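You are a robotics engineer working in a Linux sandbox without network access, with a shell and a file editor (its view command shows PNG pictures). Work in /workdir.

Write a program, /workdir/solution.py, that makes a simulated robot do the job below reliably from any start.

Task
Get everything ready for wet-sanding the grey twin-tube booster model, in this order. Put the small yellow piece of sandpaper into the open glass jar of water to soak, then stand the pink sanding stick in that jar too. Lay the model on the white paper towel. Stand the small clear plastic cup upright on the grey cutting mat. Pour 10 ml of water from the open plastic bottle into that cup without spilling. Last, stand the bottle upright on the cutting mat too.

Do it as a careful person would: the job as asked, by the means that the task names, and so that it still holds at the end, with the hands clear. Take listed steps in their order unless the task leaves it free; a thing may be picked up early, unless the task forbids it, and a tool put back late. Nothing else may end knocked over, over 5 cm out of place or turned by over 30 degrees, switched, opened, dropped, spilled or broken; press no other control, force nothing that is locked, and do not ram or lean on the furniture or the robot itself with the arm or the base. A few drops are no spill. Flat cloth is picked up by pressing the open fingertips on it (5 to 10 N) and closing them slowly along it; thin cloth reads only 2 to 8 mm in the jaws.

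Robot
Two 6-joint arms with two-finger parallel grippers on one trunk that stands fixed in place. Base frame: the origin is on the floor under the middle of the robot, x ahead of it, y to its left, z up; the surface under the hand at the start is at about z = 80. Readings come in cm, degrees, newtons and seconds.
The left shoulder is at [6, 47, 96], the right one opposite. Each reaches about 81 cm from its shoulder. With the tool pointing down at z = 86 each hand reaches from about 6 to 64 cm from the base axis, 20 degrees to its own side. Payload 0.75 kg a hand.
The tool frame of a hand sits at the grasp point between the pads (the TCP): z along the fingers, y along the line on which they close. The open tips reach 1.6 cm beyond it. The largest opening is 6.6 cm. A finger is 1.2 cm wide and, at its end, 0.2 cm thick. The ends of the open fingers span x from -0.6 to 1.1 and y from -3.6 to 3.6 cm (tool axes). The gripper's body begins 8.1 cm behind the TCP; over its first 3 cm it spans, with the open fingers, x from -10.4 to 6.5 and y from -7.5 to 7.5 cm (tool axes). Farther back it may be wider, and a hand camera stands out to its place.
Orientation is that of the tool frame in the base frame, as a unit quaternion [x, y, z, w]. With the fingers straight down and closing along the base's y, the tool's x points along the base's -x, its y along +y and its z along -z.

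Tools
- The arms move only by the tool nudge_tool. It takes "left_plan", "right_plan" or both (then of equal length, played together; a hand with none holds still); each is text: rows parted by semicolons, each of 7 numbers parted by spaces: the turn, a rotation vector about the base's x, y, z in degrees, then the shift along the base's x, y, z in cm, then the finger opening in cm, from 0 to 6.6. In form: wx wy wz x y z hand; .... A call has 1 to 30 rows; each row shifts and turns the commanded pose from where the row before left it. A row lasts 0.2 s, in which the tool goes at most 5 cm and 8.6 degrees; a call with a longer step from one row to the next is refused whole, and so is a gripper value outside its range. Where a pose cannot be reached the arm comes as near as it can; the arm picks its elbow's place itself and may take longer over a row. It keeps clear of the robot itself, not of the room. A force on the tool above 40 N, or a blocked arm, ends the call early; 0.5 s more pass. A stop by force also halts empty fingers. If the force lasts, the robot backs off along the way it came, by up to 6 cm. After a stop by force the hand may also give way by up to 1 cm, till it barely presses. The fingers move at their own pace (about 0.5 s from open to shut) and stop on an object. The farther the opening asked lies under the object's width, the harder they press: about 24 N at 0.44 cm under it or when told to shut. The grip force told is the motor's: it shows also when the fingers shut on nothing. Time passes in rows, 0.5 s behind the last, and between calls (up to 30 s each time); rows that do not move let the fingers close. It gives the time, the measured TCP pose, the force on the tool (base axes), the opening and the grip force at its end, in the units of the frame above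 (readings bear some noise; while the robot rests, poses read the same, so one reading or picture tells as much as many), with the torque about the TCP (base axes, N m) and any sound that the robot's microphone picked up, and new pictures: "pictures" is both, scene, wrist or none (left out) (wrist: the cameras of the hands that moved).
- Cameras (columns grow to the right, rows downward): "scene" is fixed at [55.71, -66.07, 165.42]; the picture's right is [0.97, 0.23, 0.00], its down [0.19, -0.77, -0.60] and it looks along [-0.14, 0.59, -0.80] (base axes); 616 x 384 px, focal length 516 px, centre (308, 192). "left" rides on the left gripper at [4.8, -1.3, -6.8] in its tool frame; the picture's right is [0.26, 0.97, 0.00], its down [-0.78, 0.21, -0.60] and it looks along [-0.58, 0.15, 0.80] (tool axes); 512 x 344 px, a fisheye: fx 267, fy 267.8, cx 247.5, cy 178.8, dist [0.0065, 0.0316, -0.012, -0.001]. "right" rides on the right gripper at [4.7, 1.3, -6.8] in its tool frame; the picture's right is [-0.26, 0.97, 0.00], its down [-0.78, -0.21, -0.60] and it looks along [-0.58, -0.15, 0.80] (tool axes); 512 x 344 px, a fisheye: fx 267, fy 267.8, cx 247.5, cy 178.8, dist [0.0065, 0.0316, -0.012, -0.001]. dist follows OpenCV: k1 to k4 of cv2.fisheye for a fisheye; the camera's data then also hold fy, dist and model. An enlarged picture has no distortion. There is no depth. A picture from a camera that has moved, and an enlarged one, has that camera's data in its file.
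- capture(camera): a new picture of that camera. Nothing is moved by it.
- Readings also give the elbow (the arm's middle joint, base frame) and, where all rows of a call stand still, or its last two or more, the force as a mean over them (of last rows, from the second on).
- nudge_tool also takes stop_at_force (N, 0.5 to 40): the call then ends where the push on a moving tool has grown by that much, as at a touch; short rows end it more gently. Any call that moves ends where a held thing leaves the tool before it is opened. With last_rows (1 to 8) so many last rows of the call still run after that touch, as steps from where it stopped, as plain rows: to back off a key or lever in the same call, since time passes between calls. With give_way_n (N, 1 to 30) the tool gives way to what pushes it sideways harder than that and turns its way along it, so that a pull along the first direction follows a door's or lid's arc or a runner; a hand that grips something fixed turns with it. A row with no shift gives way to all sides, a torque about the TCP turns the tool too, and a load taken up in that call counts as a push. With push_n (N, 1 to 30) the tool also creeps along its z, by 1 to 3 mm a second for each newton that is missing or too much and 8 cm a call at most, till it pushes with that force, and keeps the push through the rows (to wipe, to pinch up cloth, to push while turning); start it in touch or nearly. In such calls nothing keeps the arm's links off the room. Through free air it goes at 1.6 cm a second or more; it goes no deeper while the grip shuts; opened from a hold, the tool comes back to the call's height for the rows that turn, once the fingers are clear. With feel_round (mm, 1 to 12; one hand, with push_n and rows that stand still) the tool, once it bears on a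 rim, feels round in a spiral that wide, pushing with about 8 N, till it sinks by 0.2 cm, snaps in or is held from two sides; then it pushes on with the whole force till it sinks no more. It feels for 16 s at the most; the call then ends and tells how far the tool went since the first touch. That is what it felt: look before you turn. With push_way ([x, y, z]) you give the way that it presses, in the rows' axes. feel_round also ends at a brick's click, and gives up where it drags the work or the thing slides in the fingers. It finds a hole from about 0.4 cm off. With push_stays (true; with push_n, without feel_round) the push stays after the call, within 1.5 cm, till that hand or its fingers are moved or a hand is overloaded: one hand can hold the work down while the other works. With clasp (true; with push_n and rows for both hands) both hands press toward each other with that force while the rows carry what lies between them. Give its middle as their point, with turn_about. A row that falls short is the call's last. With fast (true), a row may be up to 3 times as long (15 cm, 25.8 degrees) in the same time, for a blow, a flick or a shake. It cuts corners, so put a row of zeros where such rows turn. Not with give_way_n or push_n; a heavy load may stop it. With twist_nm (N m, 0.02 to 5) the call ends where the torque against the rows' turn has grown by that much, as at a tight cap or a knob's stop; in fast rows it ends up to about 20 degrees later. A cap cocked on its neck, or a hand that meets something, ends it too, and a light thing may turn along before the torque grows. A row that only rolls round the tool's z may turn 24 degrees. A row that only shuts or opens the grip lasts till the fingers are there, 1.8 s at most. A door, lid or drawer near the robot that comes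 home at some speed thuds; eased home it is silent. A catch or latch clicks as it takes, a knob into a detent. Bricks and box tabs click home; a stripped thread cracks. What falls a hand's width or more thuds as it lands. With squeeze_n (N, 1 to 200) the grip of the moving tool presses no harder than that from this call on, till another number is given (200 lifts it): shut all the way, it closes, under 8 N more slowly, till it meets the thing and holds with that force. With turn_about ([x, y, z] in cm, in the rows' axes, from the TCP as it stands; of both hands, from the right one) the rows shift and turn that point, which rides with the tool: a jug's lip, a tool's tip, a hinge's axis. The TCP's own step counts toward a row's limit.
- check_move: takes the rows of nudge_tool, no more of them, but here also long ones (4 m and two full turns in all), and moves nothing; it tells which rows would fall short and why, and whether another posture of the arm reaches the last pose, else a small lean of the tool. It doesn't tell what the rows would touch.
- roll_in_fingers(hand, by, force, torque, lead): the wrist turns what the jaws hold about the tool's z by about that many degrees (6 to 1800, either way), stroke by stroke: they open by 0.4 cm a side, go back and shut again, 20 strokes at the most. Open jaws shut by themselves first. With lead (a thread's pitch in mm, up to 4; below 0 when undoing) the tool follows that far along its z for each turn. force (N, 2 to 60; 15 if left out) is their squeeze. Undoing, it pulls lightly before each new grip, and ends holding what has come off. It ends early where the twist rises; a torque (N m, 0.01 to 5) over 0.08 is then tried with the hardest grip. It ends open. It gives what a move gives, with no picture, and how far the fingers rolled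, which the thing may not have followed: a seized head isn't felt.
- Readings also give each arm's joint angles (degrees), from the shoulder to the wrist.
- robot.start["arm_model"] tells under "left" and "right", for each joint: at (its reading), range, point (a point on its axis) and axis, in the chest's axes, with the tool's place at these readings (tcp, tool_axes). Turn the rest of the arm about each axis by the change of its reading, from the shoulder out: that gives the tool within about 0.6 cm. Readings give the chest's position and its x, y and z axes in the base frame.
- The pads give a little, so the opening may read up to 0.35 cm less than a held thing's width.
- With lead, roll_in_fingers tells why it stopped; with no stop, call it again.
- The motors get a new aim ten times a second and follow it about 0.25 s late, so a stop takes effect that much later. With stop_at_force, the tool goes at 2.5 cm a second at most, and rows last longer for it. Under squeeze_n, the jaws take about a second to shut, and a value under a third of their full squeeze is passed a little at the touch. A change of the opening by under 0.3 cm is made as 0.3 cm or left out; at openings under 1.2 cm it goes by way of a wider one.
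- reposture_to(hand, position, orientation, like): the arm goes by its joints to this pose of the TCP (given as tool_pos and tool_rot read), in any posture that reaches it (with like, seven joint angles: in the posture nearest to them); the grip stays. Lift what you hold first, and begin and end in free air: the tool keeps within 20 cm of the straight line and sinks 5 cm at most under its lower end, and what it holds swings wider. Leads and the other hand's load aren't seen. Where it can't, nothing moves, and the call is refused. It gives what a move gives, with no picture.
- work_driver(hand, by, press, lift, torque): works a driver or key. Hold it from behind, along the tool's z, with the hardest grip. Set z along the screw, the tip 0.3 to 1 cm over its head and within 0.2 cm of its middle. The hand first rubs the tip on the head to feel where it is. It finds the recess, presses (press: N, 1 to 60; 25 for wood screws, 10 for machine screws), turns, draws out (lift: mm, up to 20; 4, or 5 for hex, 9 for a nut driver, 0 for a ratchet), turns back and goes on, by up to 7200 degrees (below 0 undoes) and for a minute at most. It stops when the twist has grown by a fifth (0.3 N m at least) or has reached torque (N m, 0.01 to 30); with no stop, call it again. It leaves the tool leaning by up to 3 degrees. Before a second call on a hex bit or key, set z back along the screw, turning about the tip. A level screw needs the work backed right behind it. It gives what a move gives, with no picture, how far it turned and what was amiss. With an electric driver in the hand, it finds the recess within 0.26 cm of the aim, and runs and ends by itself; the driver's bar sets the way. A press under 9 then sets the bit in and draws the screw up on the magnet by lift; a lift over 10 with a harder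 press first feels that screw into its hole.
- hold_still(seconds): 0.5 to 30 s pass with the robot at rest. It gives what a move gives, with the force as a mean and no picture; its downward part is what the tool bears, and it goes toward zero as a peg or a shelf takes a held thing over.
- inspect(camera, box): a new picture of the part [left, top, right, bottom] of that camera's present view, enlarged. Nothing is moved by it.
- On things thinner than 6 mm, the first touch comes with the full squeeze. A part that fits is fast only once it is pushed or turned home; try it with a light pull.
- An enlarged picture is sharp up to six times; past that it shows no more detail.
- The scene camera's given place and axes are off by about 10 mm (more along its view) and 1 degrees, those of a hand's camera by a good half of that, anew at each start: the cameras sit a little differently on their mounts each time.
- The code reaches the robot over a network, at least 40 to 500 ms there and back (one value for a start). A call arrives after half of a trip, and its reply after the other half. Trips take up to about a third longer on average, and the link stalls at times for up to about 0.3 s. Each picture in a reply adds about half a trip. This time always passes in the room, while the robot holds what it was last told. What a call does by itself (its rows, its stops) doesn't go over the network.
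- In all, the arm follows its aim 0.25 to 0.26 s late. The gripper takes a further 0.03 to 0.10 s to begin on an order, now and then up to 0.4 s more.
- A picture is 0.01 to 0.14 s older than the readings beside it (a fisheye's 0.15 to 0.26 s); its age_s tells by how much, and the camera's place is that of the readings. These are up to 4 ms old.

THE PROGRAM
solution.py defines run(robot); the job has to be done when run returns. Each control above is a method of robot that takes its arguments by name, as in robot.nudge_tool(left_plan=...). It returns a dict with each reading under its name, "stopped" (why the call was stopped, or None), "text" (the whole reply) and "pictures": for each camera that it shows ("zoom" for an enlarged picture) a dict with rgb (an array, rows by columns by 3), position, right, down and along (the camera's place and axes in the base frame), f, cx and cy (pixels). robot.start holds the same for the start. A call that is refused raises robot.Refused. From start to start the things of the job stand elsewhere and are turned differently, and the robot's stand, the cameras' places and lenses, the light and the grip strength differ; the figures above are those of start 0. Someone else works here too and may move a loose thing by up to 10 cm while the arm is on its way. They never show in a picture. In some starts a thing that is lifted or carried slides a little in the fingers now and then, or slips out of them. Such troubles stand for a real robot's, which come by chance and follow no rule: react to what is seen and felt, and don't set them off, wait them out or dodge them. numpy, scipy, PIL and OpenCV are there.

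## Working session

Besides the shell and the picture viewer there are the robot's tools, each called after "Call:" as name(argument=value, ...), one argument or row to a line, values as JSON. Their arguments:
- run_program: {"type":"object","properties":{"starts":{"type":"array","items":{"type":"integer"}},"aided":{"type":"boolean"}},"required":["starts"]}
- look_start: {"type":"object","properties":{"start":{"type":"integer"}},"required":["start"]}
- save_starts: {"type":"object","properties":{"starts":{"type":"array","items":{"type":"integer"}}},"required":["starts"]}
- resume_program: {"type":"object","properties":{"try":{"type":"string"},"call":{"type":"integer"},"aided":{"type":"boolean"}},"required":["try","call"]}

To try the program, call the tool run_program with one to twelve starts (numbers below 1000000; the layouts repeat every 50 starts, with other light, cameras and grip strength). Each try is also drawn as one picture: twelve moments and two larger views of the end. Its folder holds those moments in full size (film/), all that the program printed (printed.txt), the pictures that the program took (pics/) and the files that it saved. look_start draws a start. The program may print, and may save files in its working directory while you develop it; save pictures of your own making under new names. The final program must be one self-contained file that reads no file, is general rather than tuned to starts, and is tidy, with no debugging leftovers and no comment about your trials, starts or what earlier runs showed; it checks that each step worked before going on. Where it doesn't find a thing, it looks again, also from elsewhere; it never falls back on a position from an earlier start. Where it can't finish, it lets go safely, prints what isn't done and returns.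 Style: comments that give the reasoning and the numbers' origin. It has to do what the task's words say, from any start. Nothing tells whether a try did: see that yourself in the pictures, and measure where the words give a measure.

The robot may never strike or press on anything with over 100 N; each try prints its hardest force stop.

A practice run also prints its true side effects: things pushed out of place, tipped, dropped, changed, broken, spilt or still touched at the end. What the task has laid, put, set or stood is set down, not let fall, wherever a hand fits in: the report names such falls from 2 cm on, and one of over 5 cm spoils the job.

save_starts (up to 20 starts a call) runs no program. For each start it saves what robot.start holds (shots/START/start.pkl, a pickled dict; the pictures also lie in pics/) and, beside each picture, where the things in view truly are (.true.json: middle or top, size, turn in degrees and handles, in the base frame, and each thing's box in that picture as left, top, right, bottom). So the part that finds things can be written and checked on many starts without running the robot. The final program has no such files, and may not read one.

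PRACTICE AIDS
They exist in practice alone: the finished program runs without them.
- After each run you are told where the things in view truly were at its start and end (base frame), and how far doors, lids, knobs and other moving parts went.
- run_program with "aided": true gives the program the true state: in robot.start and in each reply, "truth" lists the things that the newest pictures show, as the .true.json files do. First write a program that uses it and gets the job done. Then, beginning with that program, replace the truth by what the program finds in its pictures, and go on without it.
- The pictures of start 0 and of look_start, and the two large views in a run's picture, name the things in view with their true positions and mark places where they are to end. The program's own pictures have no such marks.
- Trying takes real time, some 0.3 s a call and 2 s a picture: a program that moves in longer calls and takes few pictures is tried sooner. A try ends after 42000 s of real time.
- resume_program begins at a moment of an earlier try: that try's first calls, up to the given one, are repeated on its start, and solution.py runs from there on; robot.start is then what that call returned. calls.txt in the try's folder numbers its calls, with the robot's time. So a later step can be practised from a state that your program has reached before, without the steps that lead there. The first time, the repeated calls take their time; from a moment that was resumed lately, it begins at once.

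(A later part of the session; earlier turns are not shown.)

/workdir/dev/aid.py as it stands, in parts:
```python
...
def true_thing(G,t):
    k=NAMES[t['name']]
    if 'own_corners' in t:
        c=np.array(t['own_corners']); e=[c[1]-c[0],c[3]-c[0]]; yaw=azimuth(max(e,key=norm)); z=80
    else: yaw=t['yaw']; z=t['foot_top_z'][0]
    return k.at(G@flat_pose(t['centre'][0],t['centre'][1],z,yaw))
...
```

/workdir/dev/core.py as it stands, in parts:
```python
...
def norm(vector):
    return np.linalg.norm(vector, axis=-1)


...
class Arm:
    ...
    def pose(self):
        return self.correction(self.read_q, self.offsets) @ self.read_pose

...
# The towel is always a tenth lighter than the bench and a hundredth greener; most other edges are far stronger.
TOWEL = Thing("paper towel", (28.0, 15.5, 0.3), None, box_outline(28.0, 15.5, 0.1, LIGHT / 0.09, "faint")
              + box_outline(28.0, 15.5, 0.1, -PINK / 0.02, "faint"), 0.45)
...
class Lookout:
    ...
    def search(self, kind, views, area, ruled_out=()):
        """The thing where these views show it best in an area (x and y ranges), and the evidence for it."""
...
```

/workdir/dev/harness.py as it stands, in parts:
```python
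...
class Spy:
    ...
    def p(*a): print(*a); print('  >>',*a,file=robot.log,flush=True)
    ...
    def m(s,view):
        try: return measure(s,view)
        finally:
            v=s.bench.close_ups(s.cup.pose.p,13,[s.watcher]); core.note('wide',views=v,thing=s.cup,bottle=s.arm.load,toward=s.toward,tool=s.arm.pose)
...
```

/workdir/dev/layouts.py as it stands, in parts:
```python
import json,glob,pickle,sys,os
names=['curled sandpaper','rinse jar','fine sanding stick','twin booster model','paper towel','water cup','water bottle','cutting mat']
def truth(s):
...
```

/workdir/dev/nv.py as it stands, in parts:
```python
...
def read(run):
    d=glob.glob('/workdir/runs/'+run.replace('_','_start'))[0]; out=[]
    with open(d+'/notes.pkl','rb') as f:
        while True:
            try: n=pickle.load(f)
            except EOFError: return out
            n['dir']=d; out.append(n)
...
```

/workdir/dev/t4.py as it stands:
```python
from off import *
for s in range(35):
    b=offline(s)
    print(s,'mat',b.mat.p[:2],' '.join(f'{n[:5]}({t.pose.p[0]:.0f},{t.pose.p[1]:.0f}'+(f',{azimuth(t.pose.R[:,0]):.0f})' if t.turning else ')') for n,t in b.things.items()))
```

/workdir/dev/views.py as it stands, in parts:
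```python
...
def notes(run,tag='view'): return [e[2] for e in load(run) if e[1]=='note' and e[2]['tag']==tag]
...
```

View /workdir/dev/m.png

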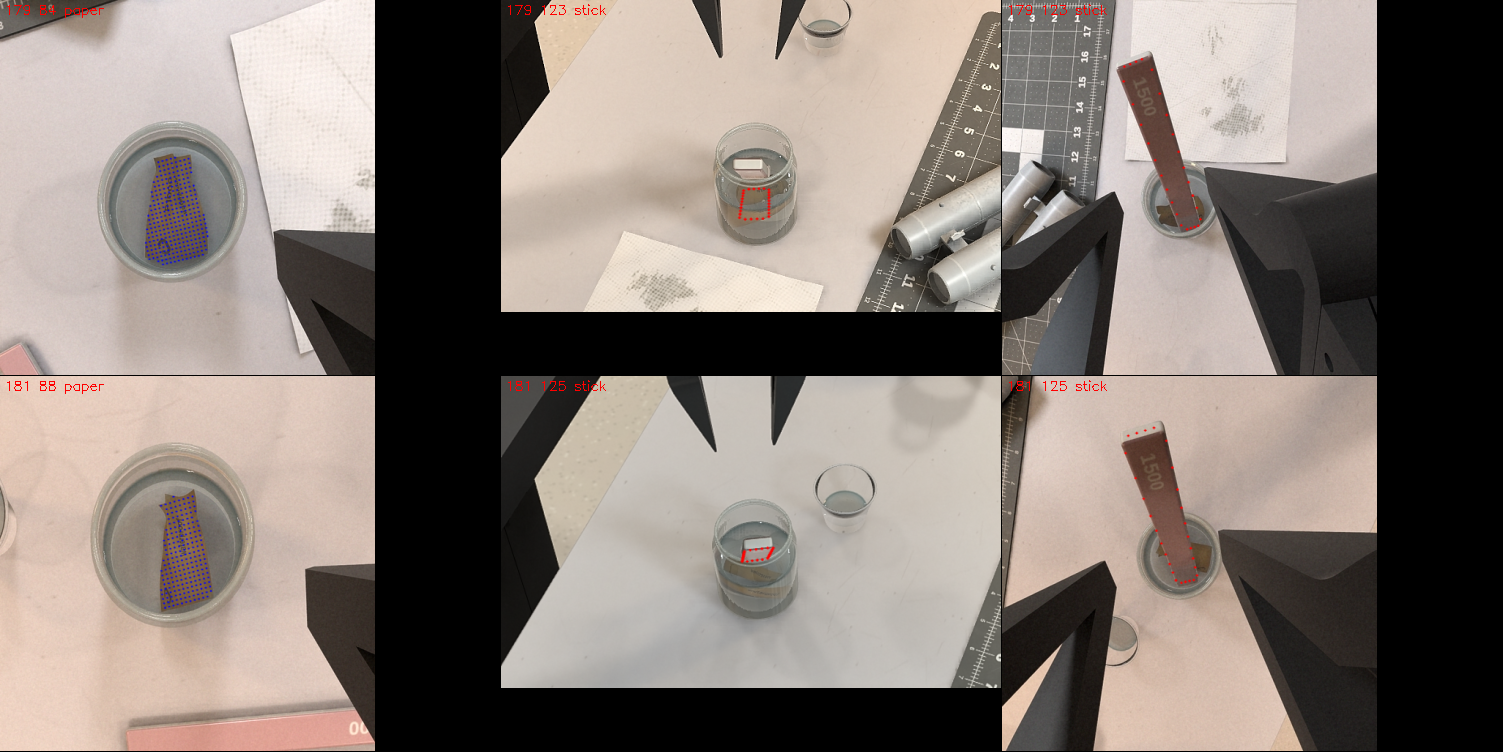

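```bash
cd /workdir/dev; python3 t4.py; python3 - <<'EOF'
from nv import *
import glob,re
for d in sorted(glob.glob('/workdir/runs/04[45]_*')+glob.glob('/workdir/runs/035_*')):
    run=d.split('/')[-1].replace('start',''); ns=read(run)
    st=[n for n in ns if n['tag']=='stick']; nx=[n for n in ns if n['tag']=='step' and n['name']=='cup']
    if not st: continue
    T=(nx[0] if nx else ns[-1])['truth']; s,j=T['fine sanding stick'],T['rinse jar']
    print(run,st[-1]['best'],'fit mid',st[-1]['moved'][0].middle-[n for n in ns if n['tag']=='over'][-1]['jar'].pose.p,'true mid',np.array(s['centre'])-[*j['centre'][:2],80],s.get('foot_top_z'))
EOF
```

```text
0 mat [ 67.2 -14.9] sandp(34,-16,-124) sandi(32,6,-98) model(60,-10,-126) jar(35,-10) cup(46,8) bottl(44,-4)
1 mat [ 67.2 -19.9] sandp(34,-22,-124) sandi(27,0,-149) model(60,-15,-126) jar(45,-24) cup(39,-5) bottl(35,11)
2 mat [ 67.2 -14.9] sandp(34,-16,-124) sandi(23,-13,67) model(60,-10,-126) jar(44,-3) cup(34,3) bottl(46,13)
3 mat [ 67.2 -15. ] sandp(34,-16,-124) sandi(29,7,-133) model(60,-10,-126) jar(42,-14) cup(46,-3) bottl(38,22)
4 mat [ 67.2 -19.9] sandp(34,-22,-124) sandi(32,2,-96) model(60,-15,-126) jar(45,-14) cup(43,1) bottl(44,12)
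5 mat [ 67.2 -14.9] sandp(34,-16,-124) sandi(28,7,102) model(60,-10,-126) jar(43,-18) cup(42,-3) bottl(46,19)
6 mat [ 67.2 -19.9] sandp(34,-22,-124) sandi(26,-10,147) model(60,-15,-126) jar(42,-20) cup(46,8) bottl(42,-5)
7 mat [ 67.2 -20. ] sandp(34,-22,-124) sandi(24,2,-127) model(60,-15,-126) jar(35,-14) cup(34,5) bottl(42,4)
8 mat [ 67.2 -14.9] sandp(34,-16,-124) sandi(30,8,-3) model(60,-10,-126) jar(45,-13) cup(36,-1) bottl(45,13)
9 mat [ 67.2 -15. ] sandp(34,-16,-124) sandi(32,3,91) model(60,-10,-126) jar(45,-18) cup(45,-2) bottl(45,18)
10 mat [ 67.2 -15. ] sandp(34,-16,-124) sandi(26,6,-94) model(60,-10,-126) jar(32,-8) cup(40,2) bottl(41,22)
11 mat [ 67.2 -20. ] sandp(34,-22,-124) sandi(25,-10,89) model(60,-15,-126) jar(42,-20) cup(34,-12) bottl(38,-3)
12 mat [ 67.2 -15. ] sandp(34,-16,-124) sandi(31,3,164) model(60,-10,-126) jar(28,-9) cup(42,-8) bottl(45,14)
13 mat [ 72.2 -20. ] sandp(38,-22,-124) sandi(30,-2,-120) model(65,-15,-126) jar(40,-10) cup(41,-0) bottl(48,15)
14 mat [ 67.2 -14.9] sandp(34,-16,-124) sandi(26,8,140) model(60,-10,-126) jar(38,-6) cup(47,8) bottl(46,16)
15 mat [ 67.2 -14.9] sandp(34,-16,-124) sandi(25,-16,59) model(60,-10,-126) jar(41,-13) cup(41,1) bottl(27,6)
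16 mat [ 67.2 -14.9] sandp(34,-16,-124) sandi(25,-6,140) model(60,-10,-126) jar(42,-7) cup(47,12) bottl(39,18)
17 mat [ 67.2 -14.9] sandp(34,-16,-124) sandi(34,-11,-11) model(60,-10,-126) jar(37,3) cup(46,4) bottl(42,20)
18 mat [ 67.2 -15. ] sandp(34,-16,-124) sandi(28,-8,-163) model(60,-10,-126) jar(46,-9) cup(40,2) bottl(38,16)
19 mat [ 67.2 -14.9] sandp(34,-16,-124) sandi(25,10,89) model(60,-10,-126) jar(34,-3) cup(42,-13) bottl(43,-0)
20 mat [ 67.2 -15. ] sandp(34,-16,-124) sandi(27,6,-143) model(60,-10,-126) jar(30,-7) cup(40,-3) bottl(30,19)
21 mat [ 67.2 -14.9] sandp(34,-16,-124) sandi(27,5,-22) model(60,-10,-126) jar(40,-12) cup(43,-2) bottl(38,15)
22 mat [ 72.2 -20. ] sandp(38,-22,-124) sandi(30,-15,-119) model(65,-15,-126) jar(50,-22) cup(45,-8) bottl(40,7)
23 mat [ 67.2 -20. ] sandp(34,-22,-124) sandi(27,-7,-77) model(60,-15,-126) jar(35,-10) cup(38,-3) bottl(27,10)
24 mat [ 67.2 -14.9] sandp(34,-16,-124) sandi(29,1,5) model(60,-10,-126) jar(40,-14) cup(46,1) bottl(40,10)
25 mat [ 67.2 -10. ] sandp(34,-12,-124) sandi(28,7,145) model(60,-5,-126) jar(44,-7) cup(41,4) bottl(44,26)
26 mat [ 72.2 -19.9] sandp(38,-22,-124) sandi(34,-10,53) model(65,-15,-126) jar(47,-17) cup(50,-4) bottl(45,6)
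27 mat [ 67.2 -15. ] sandp(34,-16,-124) sandi(25,11,82) model(60,-10,-126) jar(46,-6) cup(32,-6) bottl(38,3)
28 mat [ 67.2 -20. ] sandp(34,-22,-124) sandi(26,-12,52) model(60,-15,-126) jar(45,-21) cup(39,-8) bottl(34,11)
29 mat [ 72.2 -20. ] sandp(38,-22,-124) sandi(34,-15,15) model(65,-15,-126) jar(46,-24) cup(44,-5) bottl(42,18)
30 mat [ 67.2 -10. ] sandp(34,-12,-124) sandi(28,12,114) model(60,-5,-126) jar(44,-8) cup(46,3) bottl(45,13)
31 mat [ 72.2 -20. ] sandp(38,-22,-124) sandi(30,-16,82) model(65,-15,-126) jar(40,-13) cup(43,-4) bottl(46,16)
32 mat [ 67.2 -14.9] sandp(34,-16,-124) sandi(30,-2,-147) model(60,-10,-126) jar(43,-9) cup(47,13) bottl(28,13)
33 mat [ 67.2 -14.9] sandp(34,-16,-124) sandi(28,1,-12) model(60,-10,-126) jar(28,-6) cup(44,-1) bottl(39,24)
34 mat [ 72.2 -20. ] sandp(38,-22,-124) sandi(31,-2,3) model(65,-15,-126) jar(44,-13) cup(43,-3) bottl(40,4)
035_101 [291.03  32.25] fit mid [ 0.59 -1.53  6.57] true mid [ 0.4 -1.5  7. ] [80.9, 93.2]
035_102 [301.35  28.85] fit mid [ 0.66 -1.09  6.78] true mid [ 0.9 -1.3  7.1] [80.9, 93.3]
035_104 [242.49  29.2 ] fit mid [-0.61 -1.17  6.76] true mid [-0.8 -1.6  7.5] [81.5, 93.5]
035_105 [297.84  32.  ] fit mid [ 0.75 -1.42  6.59] true mid [ 0.6 -1.4  7.1] [80.9, 93.3]
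035_108 [117.84  30.8 ] fit mid [-0.69  1.31  6.66] true mid [-0.7  1.4  7. ] [80.8, 93.2]
035_113 [322.38  31.65] fit mid [ 1.25 -0.96  6.61] true mid [ 1.7 -1.2  7.9] [82.1, 93.7]
035_117 [231.84  33.65] fit mid [-1.1  -1.4   6.48] true mid [-1.  -1.3  7.3] [81.1, 93.4]
035_119 [288.   22.8] fit mid [ 0.19 -0.58  7.1 ] true mid [-0.5  2.   7.9] [82.0, 93.7]
035_127 [273.9   18.05] fit mid [ 0.   -0.07  7.31] true mid [-0.7  2.   8. ] [82.2, 93.8]
035_129 [291.84  39.3 ] fit mid [ 0.87 -2.17  6.07] true mid [ 0.6 -1.5  7.3] [81.2, 93.4]
035_132 [253.47  18.35] fit mid [-0.03 -0.1   7.29] true mid [-0.7  2.   7.9] [82.1, 93.7]
035_133 [250.65  42.25] fit mid [-0.86 -2.46  5.83] true mid [-0.4 -1.6  7.3] [81.1, 93.4]
044_101 [288.81  43.2 ] fit mid [ 0.87 -2.55  5.75] true mid [ 0.5 -1.7  7.4] [81.3, 93.4]
044_102 [252.    16.85] fit mid [0.02 0.07 7.35] true mid [-0.6 -3.1  6.9] [80.0, 93.9]
044_104 [253.35  30.8 ] fit mid [-0.43 -1.42  6.66] true mid [-0.8 -2.2  8.2] [82.6, 93.8]
044_105 [300.   34.8] fit mid [ 0.95 -1.64  6.4 ] true mid [ 0.9 -1.5  7.4] [81.3, 93.5]
044_108 [308.49  32.3 ] fit mid [ 1.02 -1.28  6.57] true mid [ 1.  -1.1  7.1] [80.9, 93.3]
044_113 [318.    30.45] fit mid [ 1.08 -0.97  6.68] true mid [ 1.2 -1.   7.2] [81.0, 93.3]
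044_117 [231.84  43.15] fit mid [-1.66 -2.11  5.76] true mid [-1.2 -1.6  7.8] [81.9, 93.7]
044_119 [99.84 29.6 ] fit mid [-0.23  1.34  6.74] true mid [-0.3  1.5  7.1] [80.9, 93.3]
044_127 [66.  26.8] fit mid [0.43 0.96 6.9 ] true mid [0.6 2.4 8.3] [82.6, 93.9]
044_129 [288.    34.65] fit mid [ 0.58 -1.79  6.41] true mid [ 0.4 -1.5  7.1] [80.9, 93.3]
044_132 [120.81  30.95] fit mid [-0.77  1.29  6.65] true mid [-0.8  1.3  7. ] [80.8, 93.2]
044_133 [270.  30.] fit mid [ 0.   -1.4   6.71] true mid [ 0.  -1.5  7.1] [80.9, 93.3]
045_151 [288.    30.35] fit mid [ 0.44 -1.37  6.69] true mid [ 0.4 -1.5  7. ] [80.9, 93.2]
045_155 [298.65  32.75] fit mid [ 0.81 -1.48  6.54] true mid [ 0.8 -1.6  7.4] [81.4, 93.5]
045_156 [309.51  24.45] fit mid [ 0.51 -0.62  7.02] true mid [ 1.5 -1.6  7.9] [82.1, 93.7]
045_159 [133.35  32.45] fit mid [-1.14  1.2   6.56] true mid [-1.1  1.1  7.1] [81.0, 93.3]
045_161 [300.  32.] fit mid [ 0.8  -1.39  6.59] true mid [ 0.8 -1.3  7. ] [80.8, 93.2]
045_163 [318.54  29.05] fit mid [ 0.97 -0.86  6.77] true mid [ 1.8 -1.4  8.1] [82.4, 93.8]
045_164 [322.32  43.95] fit mid [ 2.18 -1.69  5.69] true mid [ 1.3 -1.   7.2] [81.1, 93.3]
045_172 [302.16  39.75] fit mid [ 1.26 -2.01  6.03] true mid [ 0.8 -1.3  7. ] [80.9, 93.2]
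045_174 [308.7   33.05] fit mid [ 1.07 -1.34  6.52] true mid [ 1.  -1.4  7.4] [81.3, 93.4]
045_179 [294.    46.45] fit mid [ 1.21 -2.72  5.47] true mid [ 0.7 -1.9  7.8] [81.9, 93.7]
045_180 [246.81  29.6 ] fit mid [-0.53 -1.25  6.74] true mid [-0.6 -1.5  7.2] [81.1, 93.4]
045_181 [299.19  32.  ] fit mid [ 0.78 -1.41  6.59] true mid [ 0.7 -1.3  7. ] [80.8, 93.2]
```

```bash
cd /workdir/dev; python3 - <<'EOF'
from nv import *
for run in '035_119 035_127 035_132 044_102 044_127'.split():
    ns=read(run); print(run); last=None
    for n in ns:
        T=n['truth']
        if n['tag'] in('over','in','stick','step') and n['call']>100 and 'fine sanding stick' in T:
            s=T['fine sanding stick']; print('  ',n['call'],n['tag'],n.get('name'),s['centre'],s.get('foot_top_z'),s.get('yaw'),'jar',T['rinse jar']['centre'],n.get('best',''),n['goal'].p if 'goal' in n else '', '%.2f'%n['moved'][1] if 'moved' in n else '')
EOF
python3 nv.py 044_102,044_127,045_156,045_163,045_164,044_117 "tag in ('stick',)" 4 450
```

```text
035_119
   109 over sandpaper [24.8, 10.4, 80.4] [80.0, 80.8] 89.0 jar [33.8, -2.7, 83.7]  [34.38 -2.83 85.42] 
   110 in sandpaper [24.8, 10.4, 80.4] [80.0, 80.8] 89.0 jar [33.8, -2.7, 83.7]   
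   116 step sanding stick [24.8, 10.4, 80.4] [80.0, 80.8] 89.0 jar [33.8, -2.7, 83.7]   
   149 over sanding stick [32.6, 0.5, 95.3] [88.6, 101.9] 100.0 jar [33.8, -2.7, 83.7]  [33.76 -1.86 87.21] 
   150 in sanding stick [33.1, -1.5, 87.0] [80.4, 93.6] 100.0 jar [33.8, -2.8, 83.7]   
   154 stick None [33.3, -0.8, 87.9] [82.0, 93.7] 104.0 jar [33.8, -2.8, 83.7] [102.   29.6]  0.39
   159 stick None [33.3, -0.8, 87.9] [82.0, 93.7] 104.0 jar [33.8, -2.8, 83.7] [288.   22.8]  0.52
   159 step model [33.3, -0.8, 87.9] [82.0, 93.7] 104.0 jar [33.8, -2.8, 83.7]   
   192 step cup [33.3, -0.8, 87.9] [82.0, 93.7] 104.0 jar [33.8, -2.8, 83.7]   
   224 step bottle [33.3, -0.8, 87.9] [82.0, 93.7] 104.0 jar [33.8, -2.8, 83.7]   
035_127
   122 over sanding stick [44.4, -2.7, 95.8] [89.2, 102.3] -72.0 jar [45.6, -5.7, 83.7]  [45.12 -3.9  86.88] 
   123 in sanding stick [45.1, -4.3, 87.1] [80.5, 93.6] -71.0 jar [45.6, -5.7, 83.7]   
   127 stick None [44.9, -3.7, 88.0] [82.2, 93.8] -71.0 jar [45.6, -5.7, 83.7] [273.9   18.05]  0.54
   127 step model [44.9, -3.7, 88.0] [82.2, 93.8] -71.0 jar [45.6, -5.7, 83.7]   
   165 step cup [44.9, -3.7, 88.0] [82.2, 93.8] -71.0 jar [45.6, -5.7, 83.7]   
   204 step bottle [44.9, -3.7, 88.0] [82.2, 93.8] -71.0 jar [45.6, -5.7, 83.7]   
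035_132
   124 over sanding stick [41.6, -6.1, 95.7] [89.1, 102.2] 109.0 jar [42.6, -9.4, 83.7]  [42.34 -7.9  86.88] 
   125 in sanding stick [42.2, -8.0, 86.9] [80.4, 93.5] 109.0 jar [42.6, -9.4, 83.7]   
   129 stick None [41.9, -7.4, 87.9] [82.1, 93.7] 111.0 jar [42.6, -9.4, 83.7] [253.47  18.35]  0.58
   129 step model [41.9, -7.4, 87.9] [82.1, 93.7] 111.0 jar [42.6, -9.4, 83.7]   
   163 step cup [41.9, -7.4, 87.9] [82.1, 93.7] 111.0 jar [42.6, -9.4, 83.7]   
   196 step bottle [41.9, -7.4, 87.9] [82.1, 93.7] 111.0 jar [42.6, -9.4, 83.7]   
044_102
   132 over sanding stick [43.5, -7.2, 95.8] [88.9, 102.7] -99.0 jar [44.2, -3.1, 83.7]  [43.93 -4.09 87.21] 
   133 in sanding stick [44.1, -6.1, 94.4] [87.4, 101.4] -94.0 jar [44.2, -3.1, 83.7]   
   141 over sanding stick [43.4, -8.3, 101.8] [94.8, 108.8] -77.0 jar [44.2, -3.1, 83.7]  [43.93 -4.09 87.21] 
   142 in sanding stick [43.9, -6.3, 93.0] [86.0, 100.0] 30.0 jar [44.2, -3.0, 83.7]   
   146 stick None [43.6, -6.1, 86.9] [80.0, 93.9] 87.0 jar [44.2, -3.0, 83.7] [252.    16.85]  0.68
   146 step model [43.6, -6.1, 86.9] [80.0, 93.9] 87.0 jar [44.2, -3.0, 83.7]   
   180 step cup [43.6, -6.1, 86.9] [80.0, 93.9] 87.0 jar [44.2, -3.0, 83.7]   
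   262 step bottle [43.6, -6.1, 86.9] [80.0, 93.9] 87.0 jar [44.2, -3.0, 83.7]   
044_127
   122 over sanding stick [46.5, -2.5, 95.8] [89.2, 102.4] -111.0 jar [45.5, -5.8, 83.7]  [46.14 -3.98 86.88] 
   123 in sanding stick [45.8, -4.2, 87.2] [80.6, 93.8] -110.0 jar [45.5, -5.8, 83.7]   
   127 stick None [46.1, -3.4, 88.3] [82.6, 93.9] -109.0 jar [45.5, -5.8, 83.7] [66.  26.8]  0.68
   127 step model [46.1, -3.4, 88.3] [82.6, 93.9] -109.0 jar [45.5, -5.8, 83.7]   
   160 step cup [46.1, -3.4, 88.3] [82.6, 93.9] -109.0 jar [45.5, -5.8, 83.7]   
   197 step bottle [46.1, -3.4, 88.3] [82.6, 93.9] -109.0 jar [45.5, -5.8, 83.7]   
12
```

View /workdir/dev/m.png

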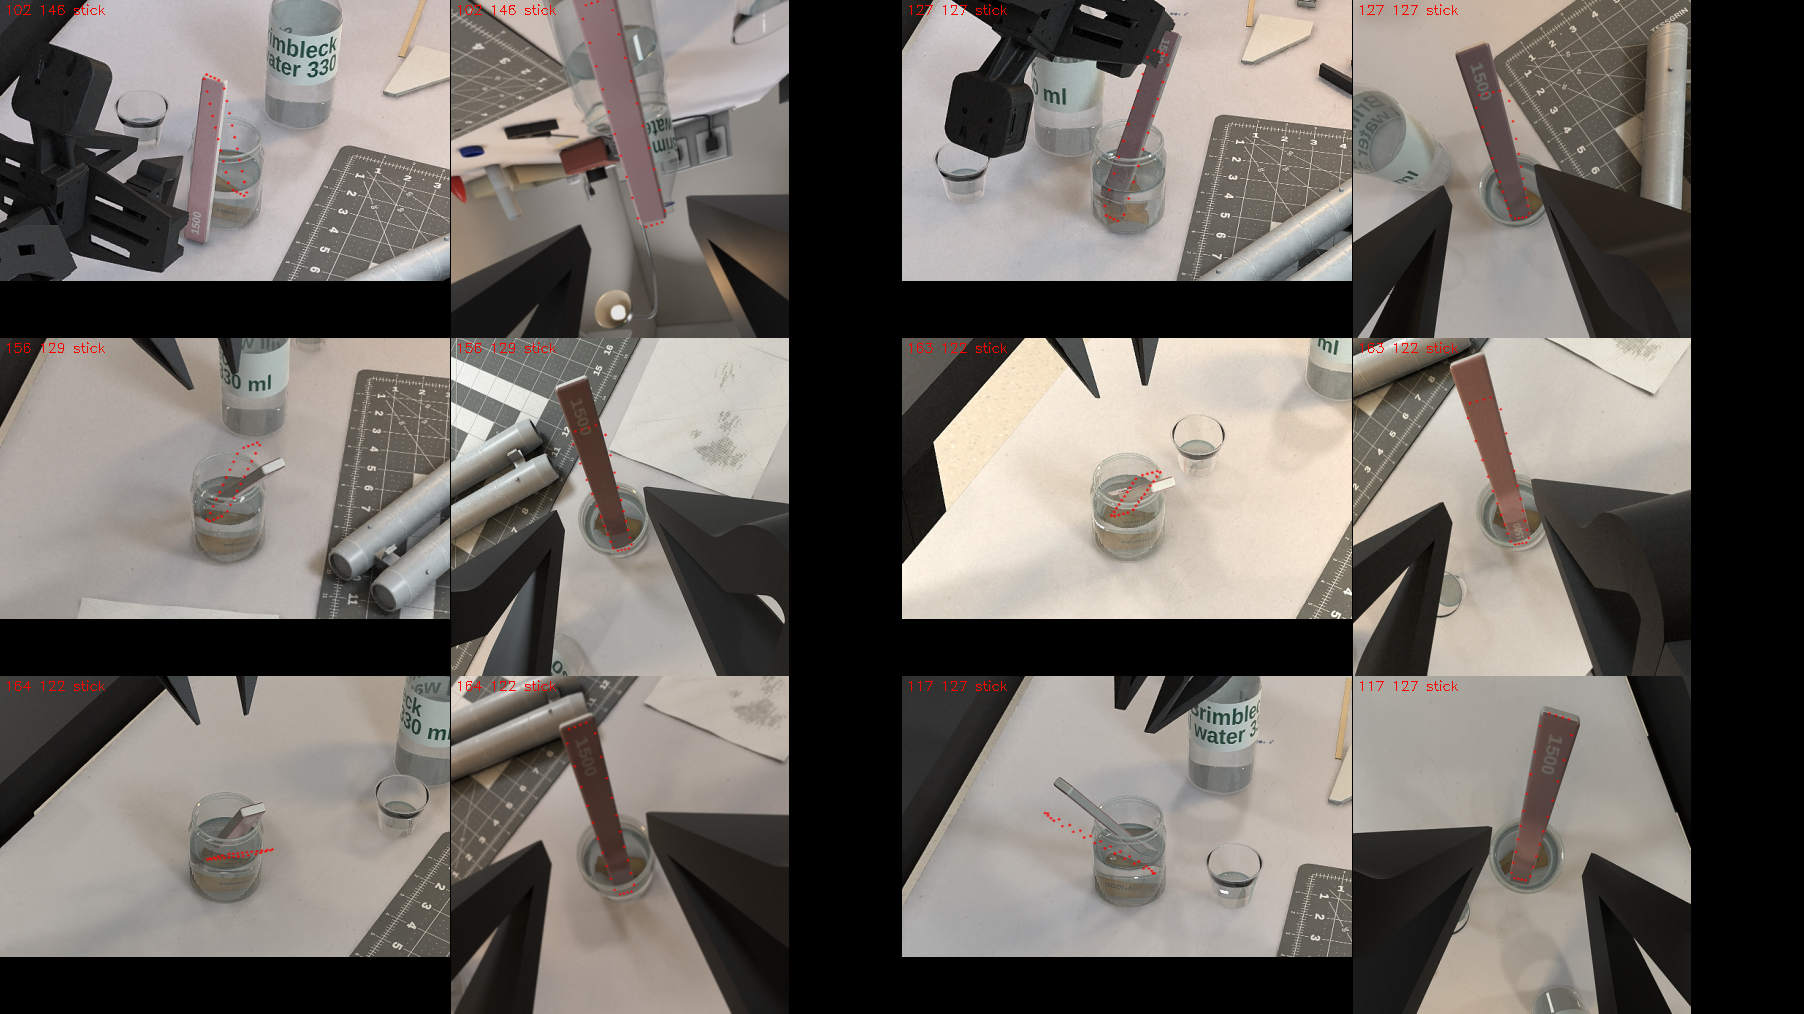

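```bash
cd /workdir/dev; awk '/step name=sanding/,/step name=model/' ../runs/044_start102/log.txt | grep -v inspect | tail -48 | cut -c1-230; python3 nv.py 044_102 "115<call<146 and (name=='sanding stick' or name=='jar' and tag=='own')" 4 450
```

```text
    # width name=sanding stick width=1.61 side=right
    # held name=sanding stick thing=[ 23.1  -12.79  84.13]67 tool=[25.24 -8.02 85.66]
    # gauge name=sanding stick thing=[ 23.1  -12.79  84.13]67 best=[ 0.01 -0.36] before=0.60 moved=[ 23.1  -12.77  84.1 ]67/0.60
116 200.3 real 443 +12.0 nudge_tool  right rows 27 pos [23.9, -7.09, 98.03] F [12.6, 16.2, 0.9] w 1.61  
117 206.4 real 460 +16.8 nudge_tool  right rows 27 pos [44.76, -10.12, 100.77] F [3.0, 1.0, 4.8] w 1.61  
118 207.3 real 461 +2.0 nudge_tool  right rows 1 pos [44.75, -10.11, 100.69] F [1.8, 1.3, 5.2] w 1.61  
    # width name=sanding stick width=1.61 side=right
    # held name=sanding stick thing=[43.86 -6.08 96.2 ]-90 tool=[ 43.96  -9.58 100.37]
    # gauge name=sanding stick thing=[43.86 -6.08 96.2 ]-90 best=[ -0.4 -10.8] before=0.22 moved=[43.86 -5.13 96.59]-90/0.53
    # track name=bottle thing=[45.35 12.85 80.  ] stayed=[45.35 12.62 80.  ]/0.43 moved=[45.35 12.64 80.  ]/0.44
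    # track name=jar thing=[44.1  -3.13 80.  ] stayed=[44.02 -2.98 80.  ]/0.30 moved=[44.02 -2.98 80.  ]/0.30
    # own name=jar thing=[44.1  -3.13 80.  ] stayed=[44.1  -3.13 80.  ]/0.00
122 210.4 real 471 +4.2 nudge_tool  right rows 7 pos [43.71, -10.24, 101.05] F [15.1, 6.5, -6.9] w 1.61  
123 211.3 real 472 +1.6 nudge_tool  right rows 1 pos [43.69, -10.25, 101.04] F [15.4, 6.5, -7.2] w 1.61  
    # width name=sanding stick width=1.61 side=right
    # held name=sanding stick thing=[43.55 -6.06 96.26]-100 tool=[ 42.99  -9.7  100.78]
    # gauge name=sanding stick thing=[43.55 -6.06 96.26]-100 best=[0.1 0. ] before=0.45 moved=[43.54 -6.1  96.34]-100/0.47
    # track name=bottle thing=[45.35 12.85 80.  ] stayed=[45.35 12.62 80.  ]/0.43 moved=[45.35 12.64 80.  ]/0.44
    # track name=jar thing=[44.1  -3.13 80.  ] stayed=[44.02 -2.84 80.  ]/0.39 moved=[44.02 -2.84 80.  ]/0.39
    # own name=jar thing=[44.1  -3.13 80.  ] stayed=[44.1  -3.13 80.  ]/0.00
127 213.2 real 482 +2.6 nudge_tool  right rows 1 pos [43.66, -10.28, 100.65] F [2.5, -0.2, 5.4] w 1.61  
128 214.1 real 483 +1.5 nudge_tool  right rows 1 pos [43.68, -10.27, 100.32] F [-10.0, -7.3, 1.3] w 1.61  
129 214.9 real 485 +1.7 nudge_tool  right rows 1 pos [43.64, -10.15, 100.95] F [-0.6, 0.7, -9.5] w 1.61  
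130 215.9 real 488 +3.4 nudge_tool  right rows 1 pos [43.81, -10.09, 100.88] F [-12.3, -8.2, 1.5] w 1.61  
131 216.8 real 490 +1.6 nudge_tool  right rows 1 pos [43.88, -10.19, 100.42] F [-8.7, -2.9, 3.2] w 1.61  
132 217.7 real 492 +2.1 nudge_tool  right rows 1 pos [43.77, -10.07, 100.91] F [16.0, 6.9, -3.9] w 1.61  
    # over name=sanding stick thing=[43.61 -5.88 96.13]-100 tool=[ 43.06  -9.52 100.65] jar=[44.1  -3.13 80.  ] goal=[43.93 -4.09 87.21]
133 221.4 real 506 +13.7 nudge_tool  right rows 15 pos [44.54, -8.02, 93.19] F [-9.2, -5.9, 13.8] w 1.61  
    # in name=sanding stick miss=[0.35 0.29 1.24]
134 224.7 real 513 +7.8 nudge_tool  right rows 13 pos [43.81, -10.18, 100.87] F [-0.8, 1.3, -9.8] w 1.61  
135 225.6 real 515 +1.5 nudge_tool  right rows 1 pos [43.8, -10.18, 100.96] F [-0.5, 1.2, -10.1] w 1.61  
136 226.5 real 517 +2.5 nudge_tool  right rows 1 pos [43.82, -10.18, 101.01] F [-1.6, 0.7, -7.7] w 1.61  
    # width name=sanding stick width=1.61 side=right
    # held name=sanding stick thing=[43.68 -5.98 96.24]-100 tool=[ 43.11  -9.63 100.75]
    # gauge name=sanding stick thing=[43.68 -5.98 96.24]-100 best=[ 3.29 -9.05] before=0.13 moved=[43.48 -7.11 99.62]-100/0.41
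    # track name=bottle thing=[45.35 12.85 80.  ] stayed=[45.35 12.62 80.  ]/0.43 moved=[45.35 12.64 80.  ]/0.44
    # track name=jar thing=[44.1  -3.13 80.  ] stayed=[44.02 -2.83 80.  ]/0.40 moved=[44.02 -2.79 80.  ]/0.40
    # own name=jar thing=[44.1  -3.13 80.  ] stayed=[44.1  -3.13 80.  ]/0.00
140 228.6 real 526 +2.7 nudge_tool  right rows 1 pos [43.84, -10.17, 100.63] F [-0.5, -1.5, 4.1] w 1.61  
141 229.4 real 529 +2.1 nudge_tool  right rows 1 pos [43.74, -10.13, 100.73] F [15.2, 5.8, -7.0] w 1.61  
    # over name=sanding stick thing=[43.56 -5.97 95.92]-99 tool=[ 43.03  -9.58 100.47] jar=[44.1  -3.13 80.  ] goal=[43.93 -4.09 87.21]
142 232.9 real 541 +12.3 nudge_tool  right rows 14 pos [44.31, -8.32, 91.83] F [-11.8, -7.3, 7.0] w 1.61  
    # in name=sanding stick miss=[ 0.12 -0.02 -0.11]
143 235.5 real 546 +4.8 nudge_tool  right rows 4 pos [44.25, -8.29, 91.79] F [0.3, 0.9, 1.4] w 3.61  
144 237.6 real 549 +3.0 nudge_tool  right rows 7 pos [43.01, -15.01, 93.13] F [12.2, 7.0, -9.7] w 3.61  
    # stick moved=[44.24 -2.7  87.47]72/0.68 best=[252.    16.85]
  >> done: sanding stick into the jar
    # step name=model mat=[ 67.16 -14.73  80.24]
6
```

View /workdir/dev/m.png

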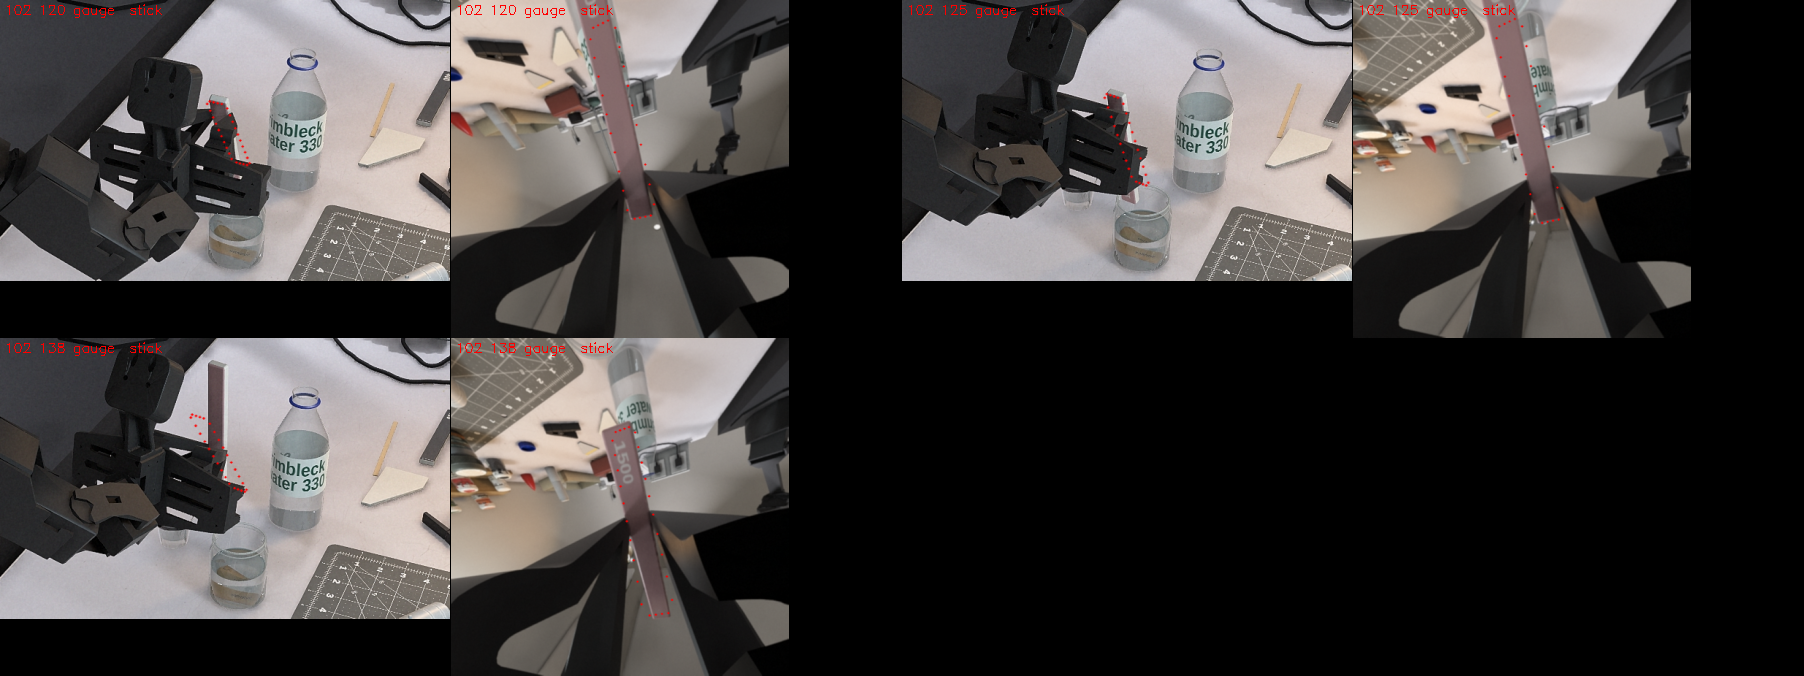

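```bash
cd /workdir/dev; cat > audit.py <<'EOF'
"""judge the end state of harness runs from the logged truth"""
from nv import *
import re
for d in sorted(sum((glob.glob('/workdir/runs/%s_*'%p) for p in sys.argv[1].split(',')),[])):
    if not os.path.exists(d+'/notes.pkl'): continue
    run=d.split('/')[-1].replace('start',''); ns=read(run)
    if not ns: continue
    T=ns[-1]['truth']; log=open(d+'/log.txt').read(); bad=[]
    try:
        j=np.array(T['rinse jar']['centre']); p=T['curled sandpaper']; s=T['fine sanding stick']; m=T['twin booster model']; tw=T['paper towel']
        if norm((p['centre']-j)[:2])>1.5 or p['centre'][2]>83.5: bad.append('PAPER %s'%(np.array(p['centre'])-[*j[:2],80]))
        if norm((s['centre']-j)[:2])>2.7 or s['foot_top_z'][0]<80.3 or s['foot_top_z'][0]>83 or s['centre'][2]<86: bad.append('STICK %s %s'%(np.array(s['centre'])-[*j[:2],80],s['foot_top_z']))
        if norm((np.array(m['centre'])-tw['centre'])[:2])>3: bad.append('MODEL')
        for k,z in (('water cup',82.1),('water bottle',88.3)):
            if abs(T[k]['centre'][2]-z)>0.12 or T[k]['centre'][0]<52: bad.append(k.upper()+str(T[k]['centre']))
    except KeyError as e: bad.append('no '+str(e))
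    said=[l.strip()[3:] for l in log.split('\n') if '>>' in l and not re.search('done: |calibrated',l)]
    ins=len([n for n in ns if n['tag']=='in'])
    print(run,'OK' if not bad else bad,'ins',ins,'| '.join(x[:70] for x in said))
EOF
python3 audit.py 029,030,031,032,033,035,044,045
```

```text
029_7 ['PAPER [ 0.7 -0.3  5.7]', 'STICK [-10.9  15.9   0.4] [80.0, 80.8]', 'MODEL', 'WATER CUP[33.7, 5.4, 81.9]', 'WATER BOTTLE[42.5, 3.9, 88.1]'] ins 0 
030_2 ['PAPER [-0.5  1.2  4.5]', 'STICK [-21.   -9.8   0.4] [80.0, 80.8]', 'MODEL', 'WATER CUP[34.4, 3.0, 81.9]', 'WATER BOTTLE[45.5, 12.6, 88.1]'] ins 0 
031_15 ['MODEL', 'WATER CUP[41.3, 1.2, 81.9]', 'WATER BOTTLE[27.1, 5.9, 88.1]'] ins 2 
031_19 ['MODEL', 'WATER CUP[41.7, -13.3, 81.9]', 'WATER BOTTLE[43.4, -0.1, 88.1]'] ins 2 
031_2 ['MODEL', 'WATER CUP[34.4, 3.0, 81.9]', 'WATER BOTTLE[45.5, 12.6, 88.1]'] ins 2 
031_21 ['MODEL', 'WATER CUP[43.0, -1.7, 81.9]', 'WATER BOTTLE[38.2, 14.8, 88.1]'] ins 2 
031_25 ['STICK [-16.2  13.9   0.4] [80.0, 80.8]', 'MODEL', 'WATER CUP[40.8, 3.7, 81.9]', 'WATER BOTTLE[43.5, 26.5, 88.1]'] ins 1 trying again, as no hand can get at the sandpaper| trying again, as no hand can get at the sandpaper| trying again, as no hand can get at the sandpaper| giving up, as 4 tries with the sandpaper failed
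031_26 ['MODEL', 'WATER CUP[50.5, -4.3, 81.9]', 'WATER BOTTLE[45.2, 6.5, 88.1]'] ins 2 
031_27 ['MODEL', 'WATER CUP[31.8, -6.1, 81.9]', 'WATER BOTTLE[38.5, 3.2, 88.1]'] ins 2 
031_30 ['MODEL', 'WATER CUP[45.6, 3.1, 81.9]', 'WATER BOTTLE[45.4, 12.8, 88.1]'] ins 2 
031_32 ['MODEL', 'WATER CUP[47.2, 12.7, 81.9]', 'WATER BOTTLE[27.5, 13.1, 88.1]'] ins 2 
031_33 ['MODEL', 'WATER CUP[44.2, -0.9, 81.9]', 'WATER BOTTLE[38.6, 24.1, 88.1]'] ins 2 
031_34 ['PAPER [-0.1  1.2  3.8]', 'MODEL', 'WATER CUP[42.6, -3.1, 81.9]', 'WATER BOTTLE[39.8, 4.4, 88.1]'] ins 2 
031_57 ['MODEL', 'WATER CUP[33.7, 5.4, 81.9]', 'WATER BOTTLE[42.5, 3.9, 88.1]'] ins 2 
032_69 ['MODEL', 'WATER CUP[41.7, -13.3, 81.9]', 'WATER BOTTLE[43.4, -0.1, 88.1]'] ins 2 trying again, as the right arm was stopped: stopped in row 5 (right ha| the model is 6.1 cm from where it was taken to be| trying again, as no hand can get at the model| trying again, as no hand can get at the model| trying again, as no hand can get at the model| giving up, as 4 tries with the model failed
032_70 OK ins 2 poured 10.4 ml
032_71 OK ins 2 poured 10.1 ml
032_72 ['WATER BOTTLE[41.2, 7.3, 88.1]'] ins 2 trying again, as the right arm was stopped: stopped in row 1 (right ha| trying again, as the water in the cup is not to be seen as it was| trying again, as the water in the cup is not to be seen as it was| trying again, as the water in the cup is not to be seen as it was| trying again, as the water in the cup is not to be seen as it was| giving up, as 4 tries with the bottle failed
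032_73 OK ins 2 poured 10.2 ml
032_74 OK ins 2 poured 9.9 ml
032_75 OK ins 2 poured 9.7 ml
032_76 OK ins 2 poured 10.3 ml
032_78 OK ins 2 poured 12.2 ml
032_80 OK ins 2 poured 9.5 ml
032_81 OK ins 2 poured 10.2 ml| the bottle is 1.7 cm from where it was taken to be
032_84 OK ins 2 poured 11.3 ml
033_69 ['WATER CUP[41.7, -13.3, 81.9]', 'WATER BOTTLE[43.4, -0.1, 88.1]'] ins 0 
035_101 OK ins 2 poured 10.4 ml
035_102 OK ins 2 trying again, as the right arm was stopped: stopped in row 3 (right ha| the bottle is 1.3 cm from where it was taken to be| poured 10.1 ml
035_104 OK ins 2 poured 11.0 ml
035_105 OK ins 2 trying again, as the right arm was stopped: stopped in row 6 (right ha| the model is 1.8 cm from where it was taken to be| poured 9.5 ml
035_108 OK ins 2 trying again, as the cup cannot be brought to its place as it is held| poured 9.6 ml
035_113 OK ins 2 poured 9.3 ml
035_117 OK ins 2 poured 10.9 ml
035_119 OK ins 2 poured 11.0 ml
035_127 OK ins 2 poured 10.4 ml
035_129 OK ins 2 poured 9.4 ml
035_132 OK ins 2 poured 10.3 ml
035_133 OK ins 2 poured 10.1 ml
044_101 ['WATER BOTTLE[36.3, 11.8, 88.1]'] ins 2 trying again, as the water's edge in the cup does not show clearly| trying again, as the water's edge in the cup does not show clearly| trying again, as the bottle has slid too far down in the fingers| trying again, as the water's edge in the cup does not show clearly| giving up, as 4 tries with the bottle failed
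044_102 ['STICK [-0.6 -3.1  6.9] [80.0, 93.9]'] ins 3 trying again, as the cup cannot be brought to its place as it is held| poured 13.7 ml
044_104 OK ins 2 poured 15.5 ml
044_105 OK ins 2 poured 14.2 ml
044_108 OK ins 2 poured 14.0 ml
044_113 OK ins 2 poured 14.5 ml
044_117 OK ins 2 poured 14.7 ml
044_119 OK ins 2 poured 13.4 ml
044_127 OK ins 2 poured 13.4 ml
044_129 OK ins 2 poured 13.8 ml
044_132 OK ins 2 poured 13.9 ml
044_133 OK ins 2 poured 14.1 ml
045_151 OK ins 2 poured 10.1 ml
045_155 OK ins 2 poured 10.3 ml
045_156 OK ins 2 poured 9.7 ml
045_159 OK ins 2 poured 9.6 ml
045_161 OK ins 2 poured 9.6 ml
045_163 ['WATER BOTTLE[48.5, 14.3, 88.1]'] ins 2 poured 9.3 ml| trying again, as the bottle cannot be brought to its place as it is he| trying again, as the bottle cannot be brought to its place as it is he| trying again, as the bottle cannot be brought to its place as it is he| trying again, as the bottle cannot be brought to its place as it is he| giving up, as 4 tries with the bottle failed
045_164 OK ins 2 poured 9.5 ml
045_172 OK ins 2 poured 9.9 ml
045_174 OK ins 2 poured 9.7 ml
045_179 ['MODEL', 'WATER CUP[44.1, -4.6, 81.9]', 'WATER BOTTLE[41.9, 18.5, 88.1]'] ins 2 trying again, as the right arm has no free way| trying again, as the right arm has no free way| trying again, as the right arm has no free way| trying again, as the right arm has no free way| giving up, as 4 tries with the model failed
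045_180 OK ins 2 poured 9.5 ml
045_181 OK ins 2 poured 11.1 ml
```

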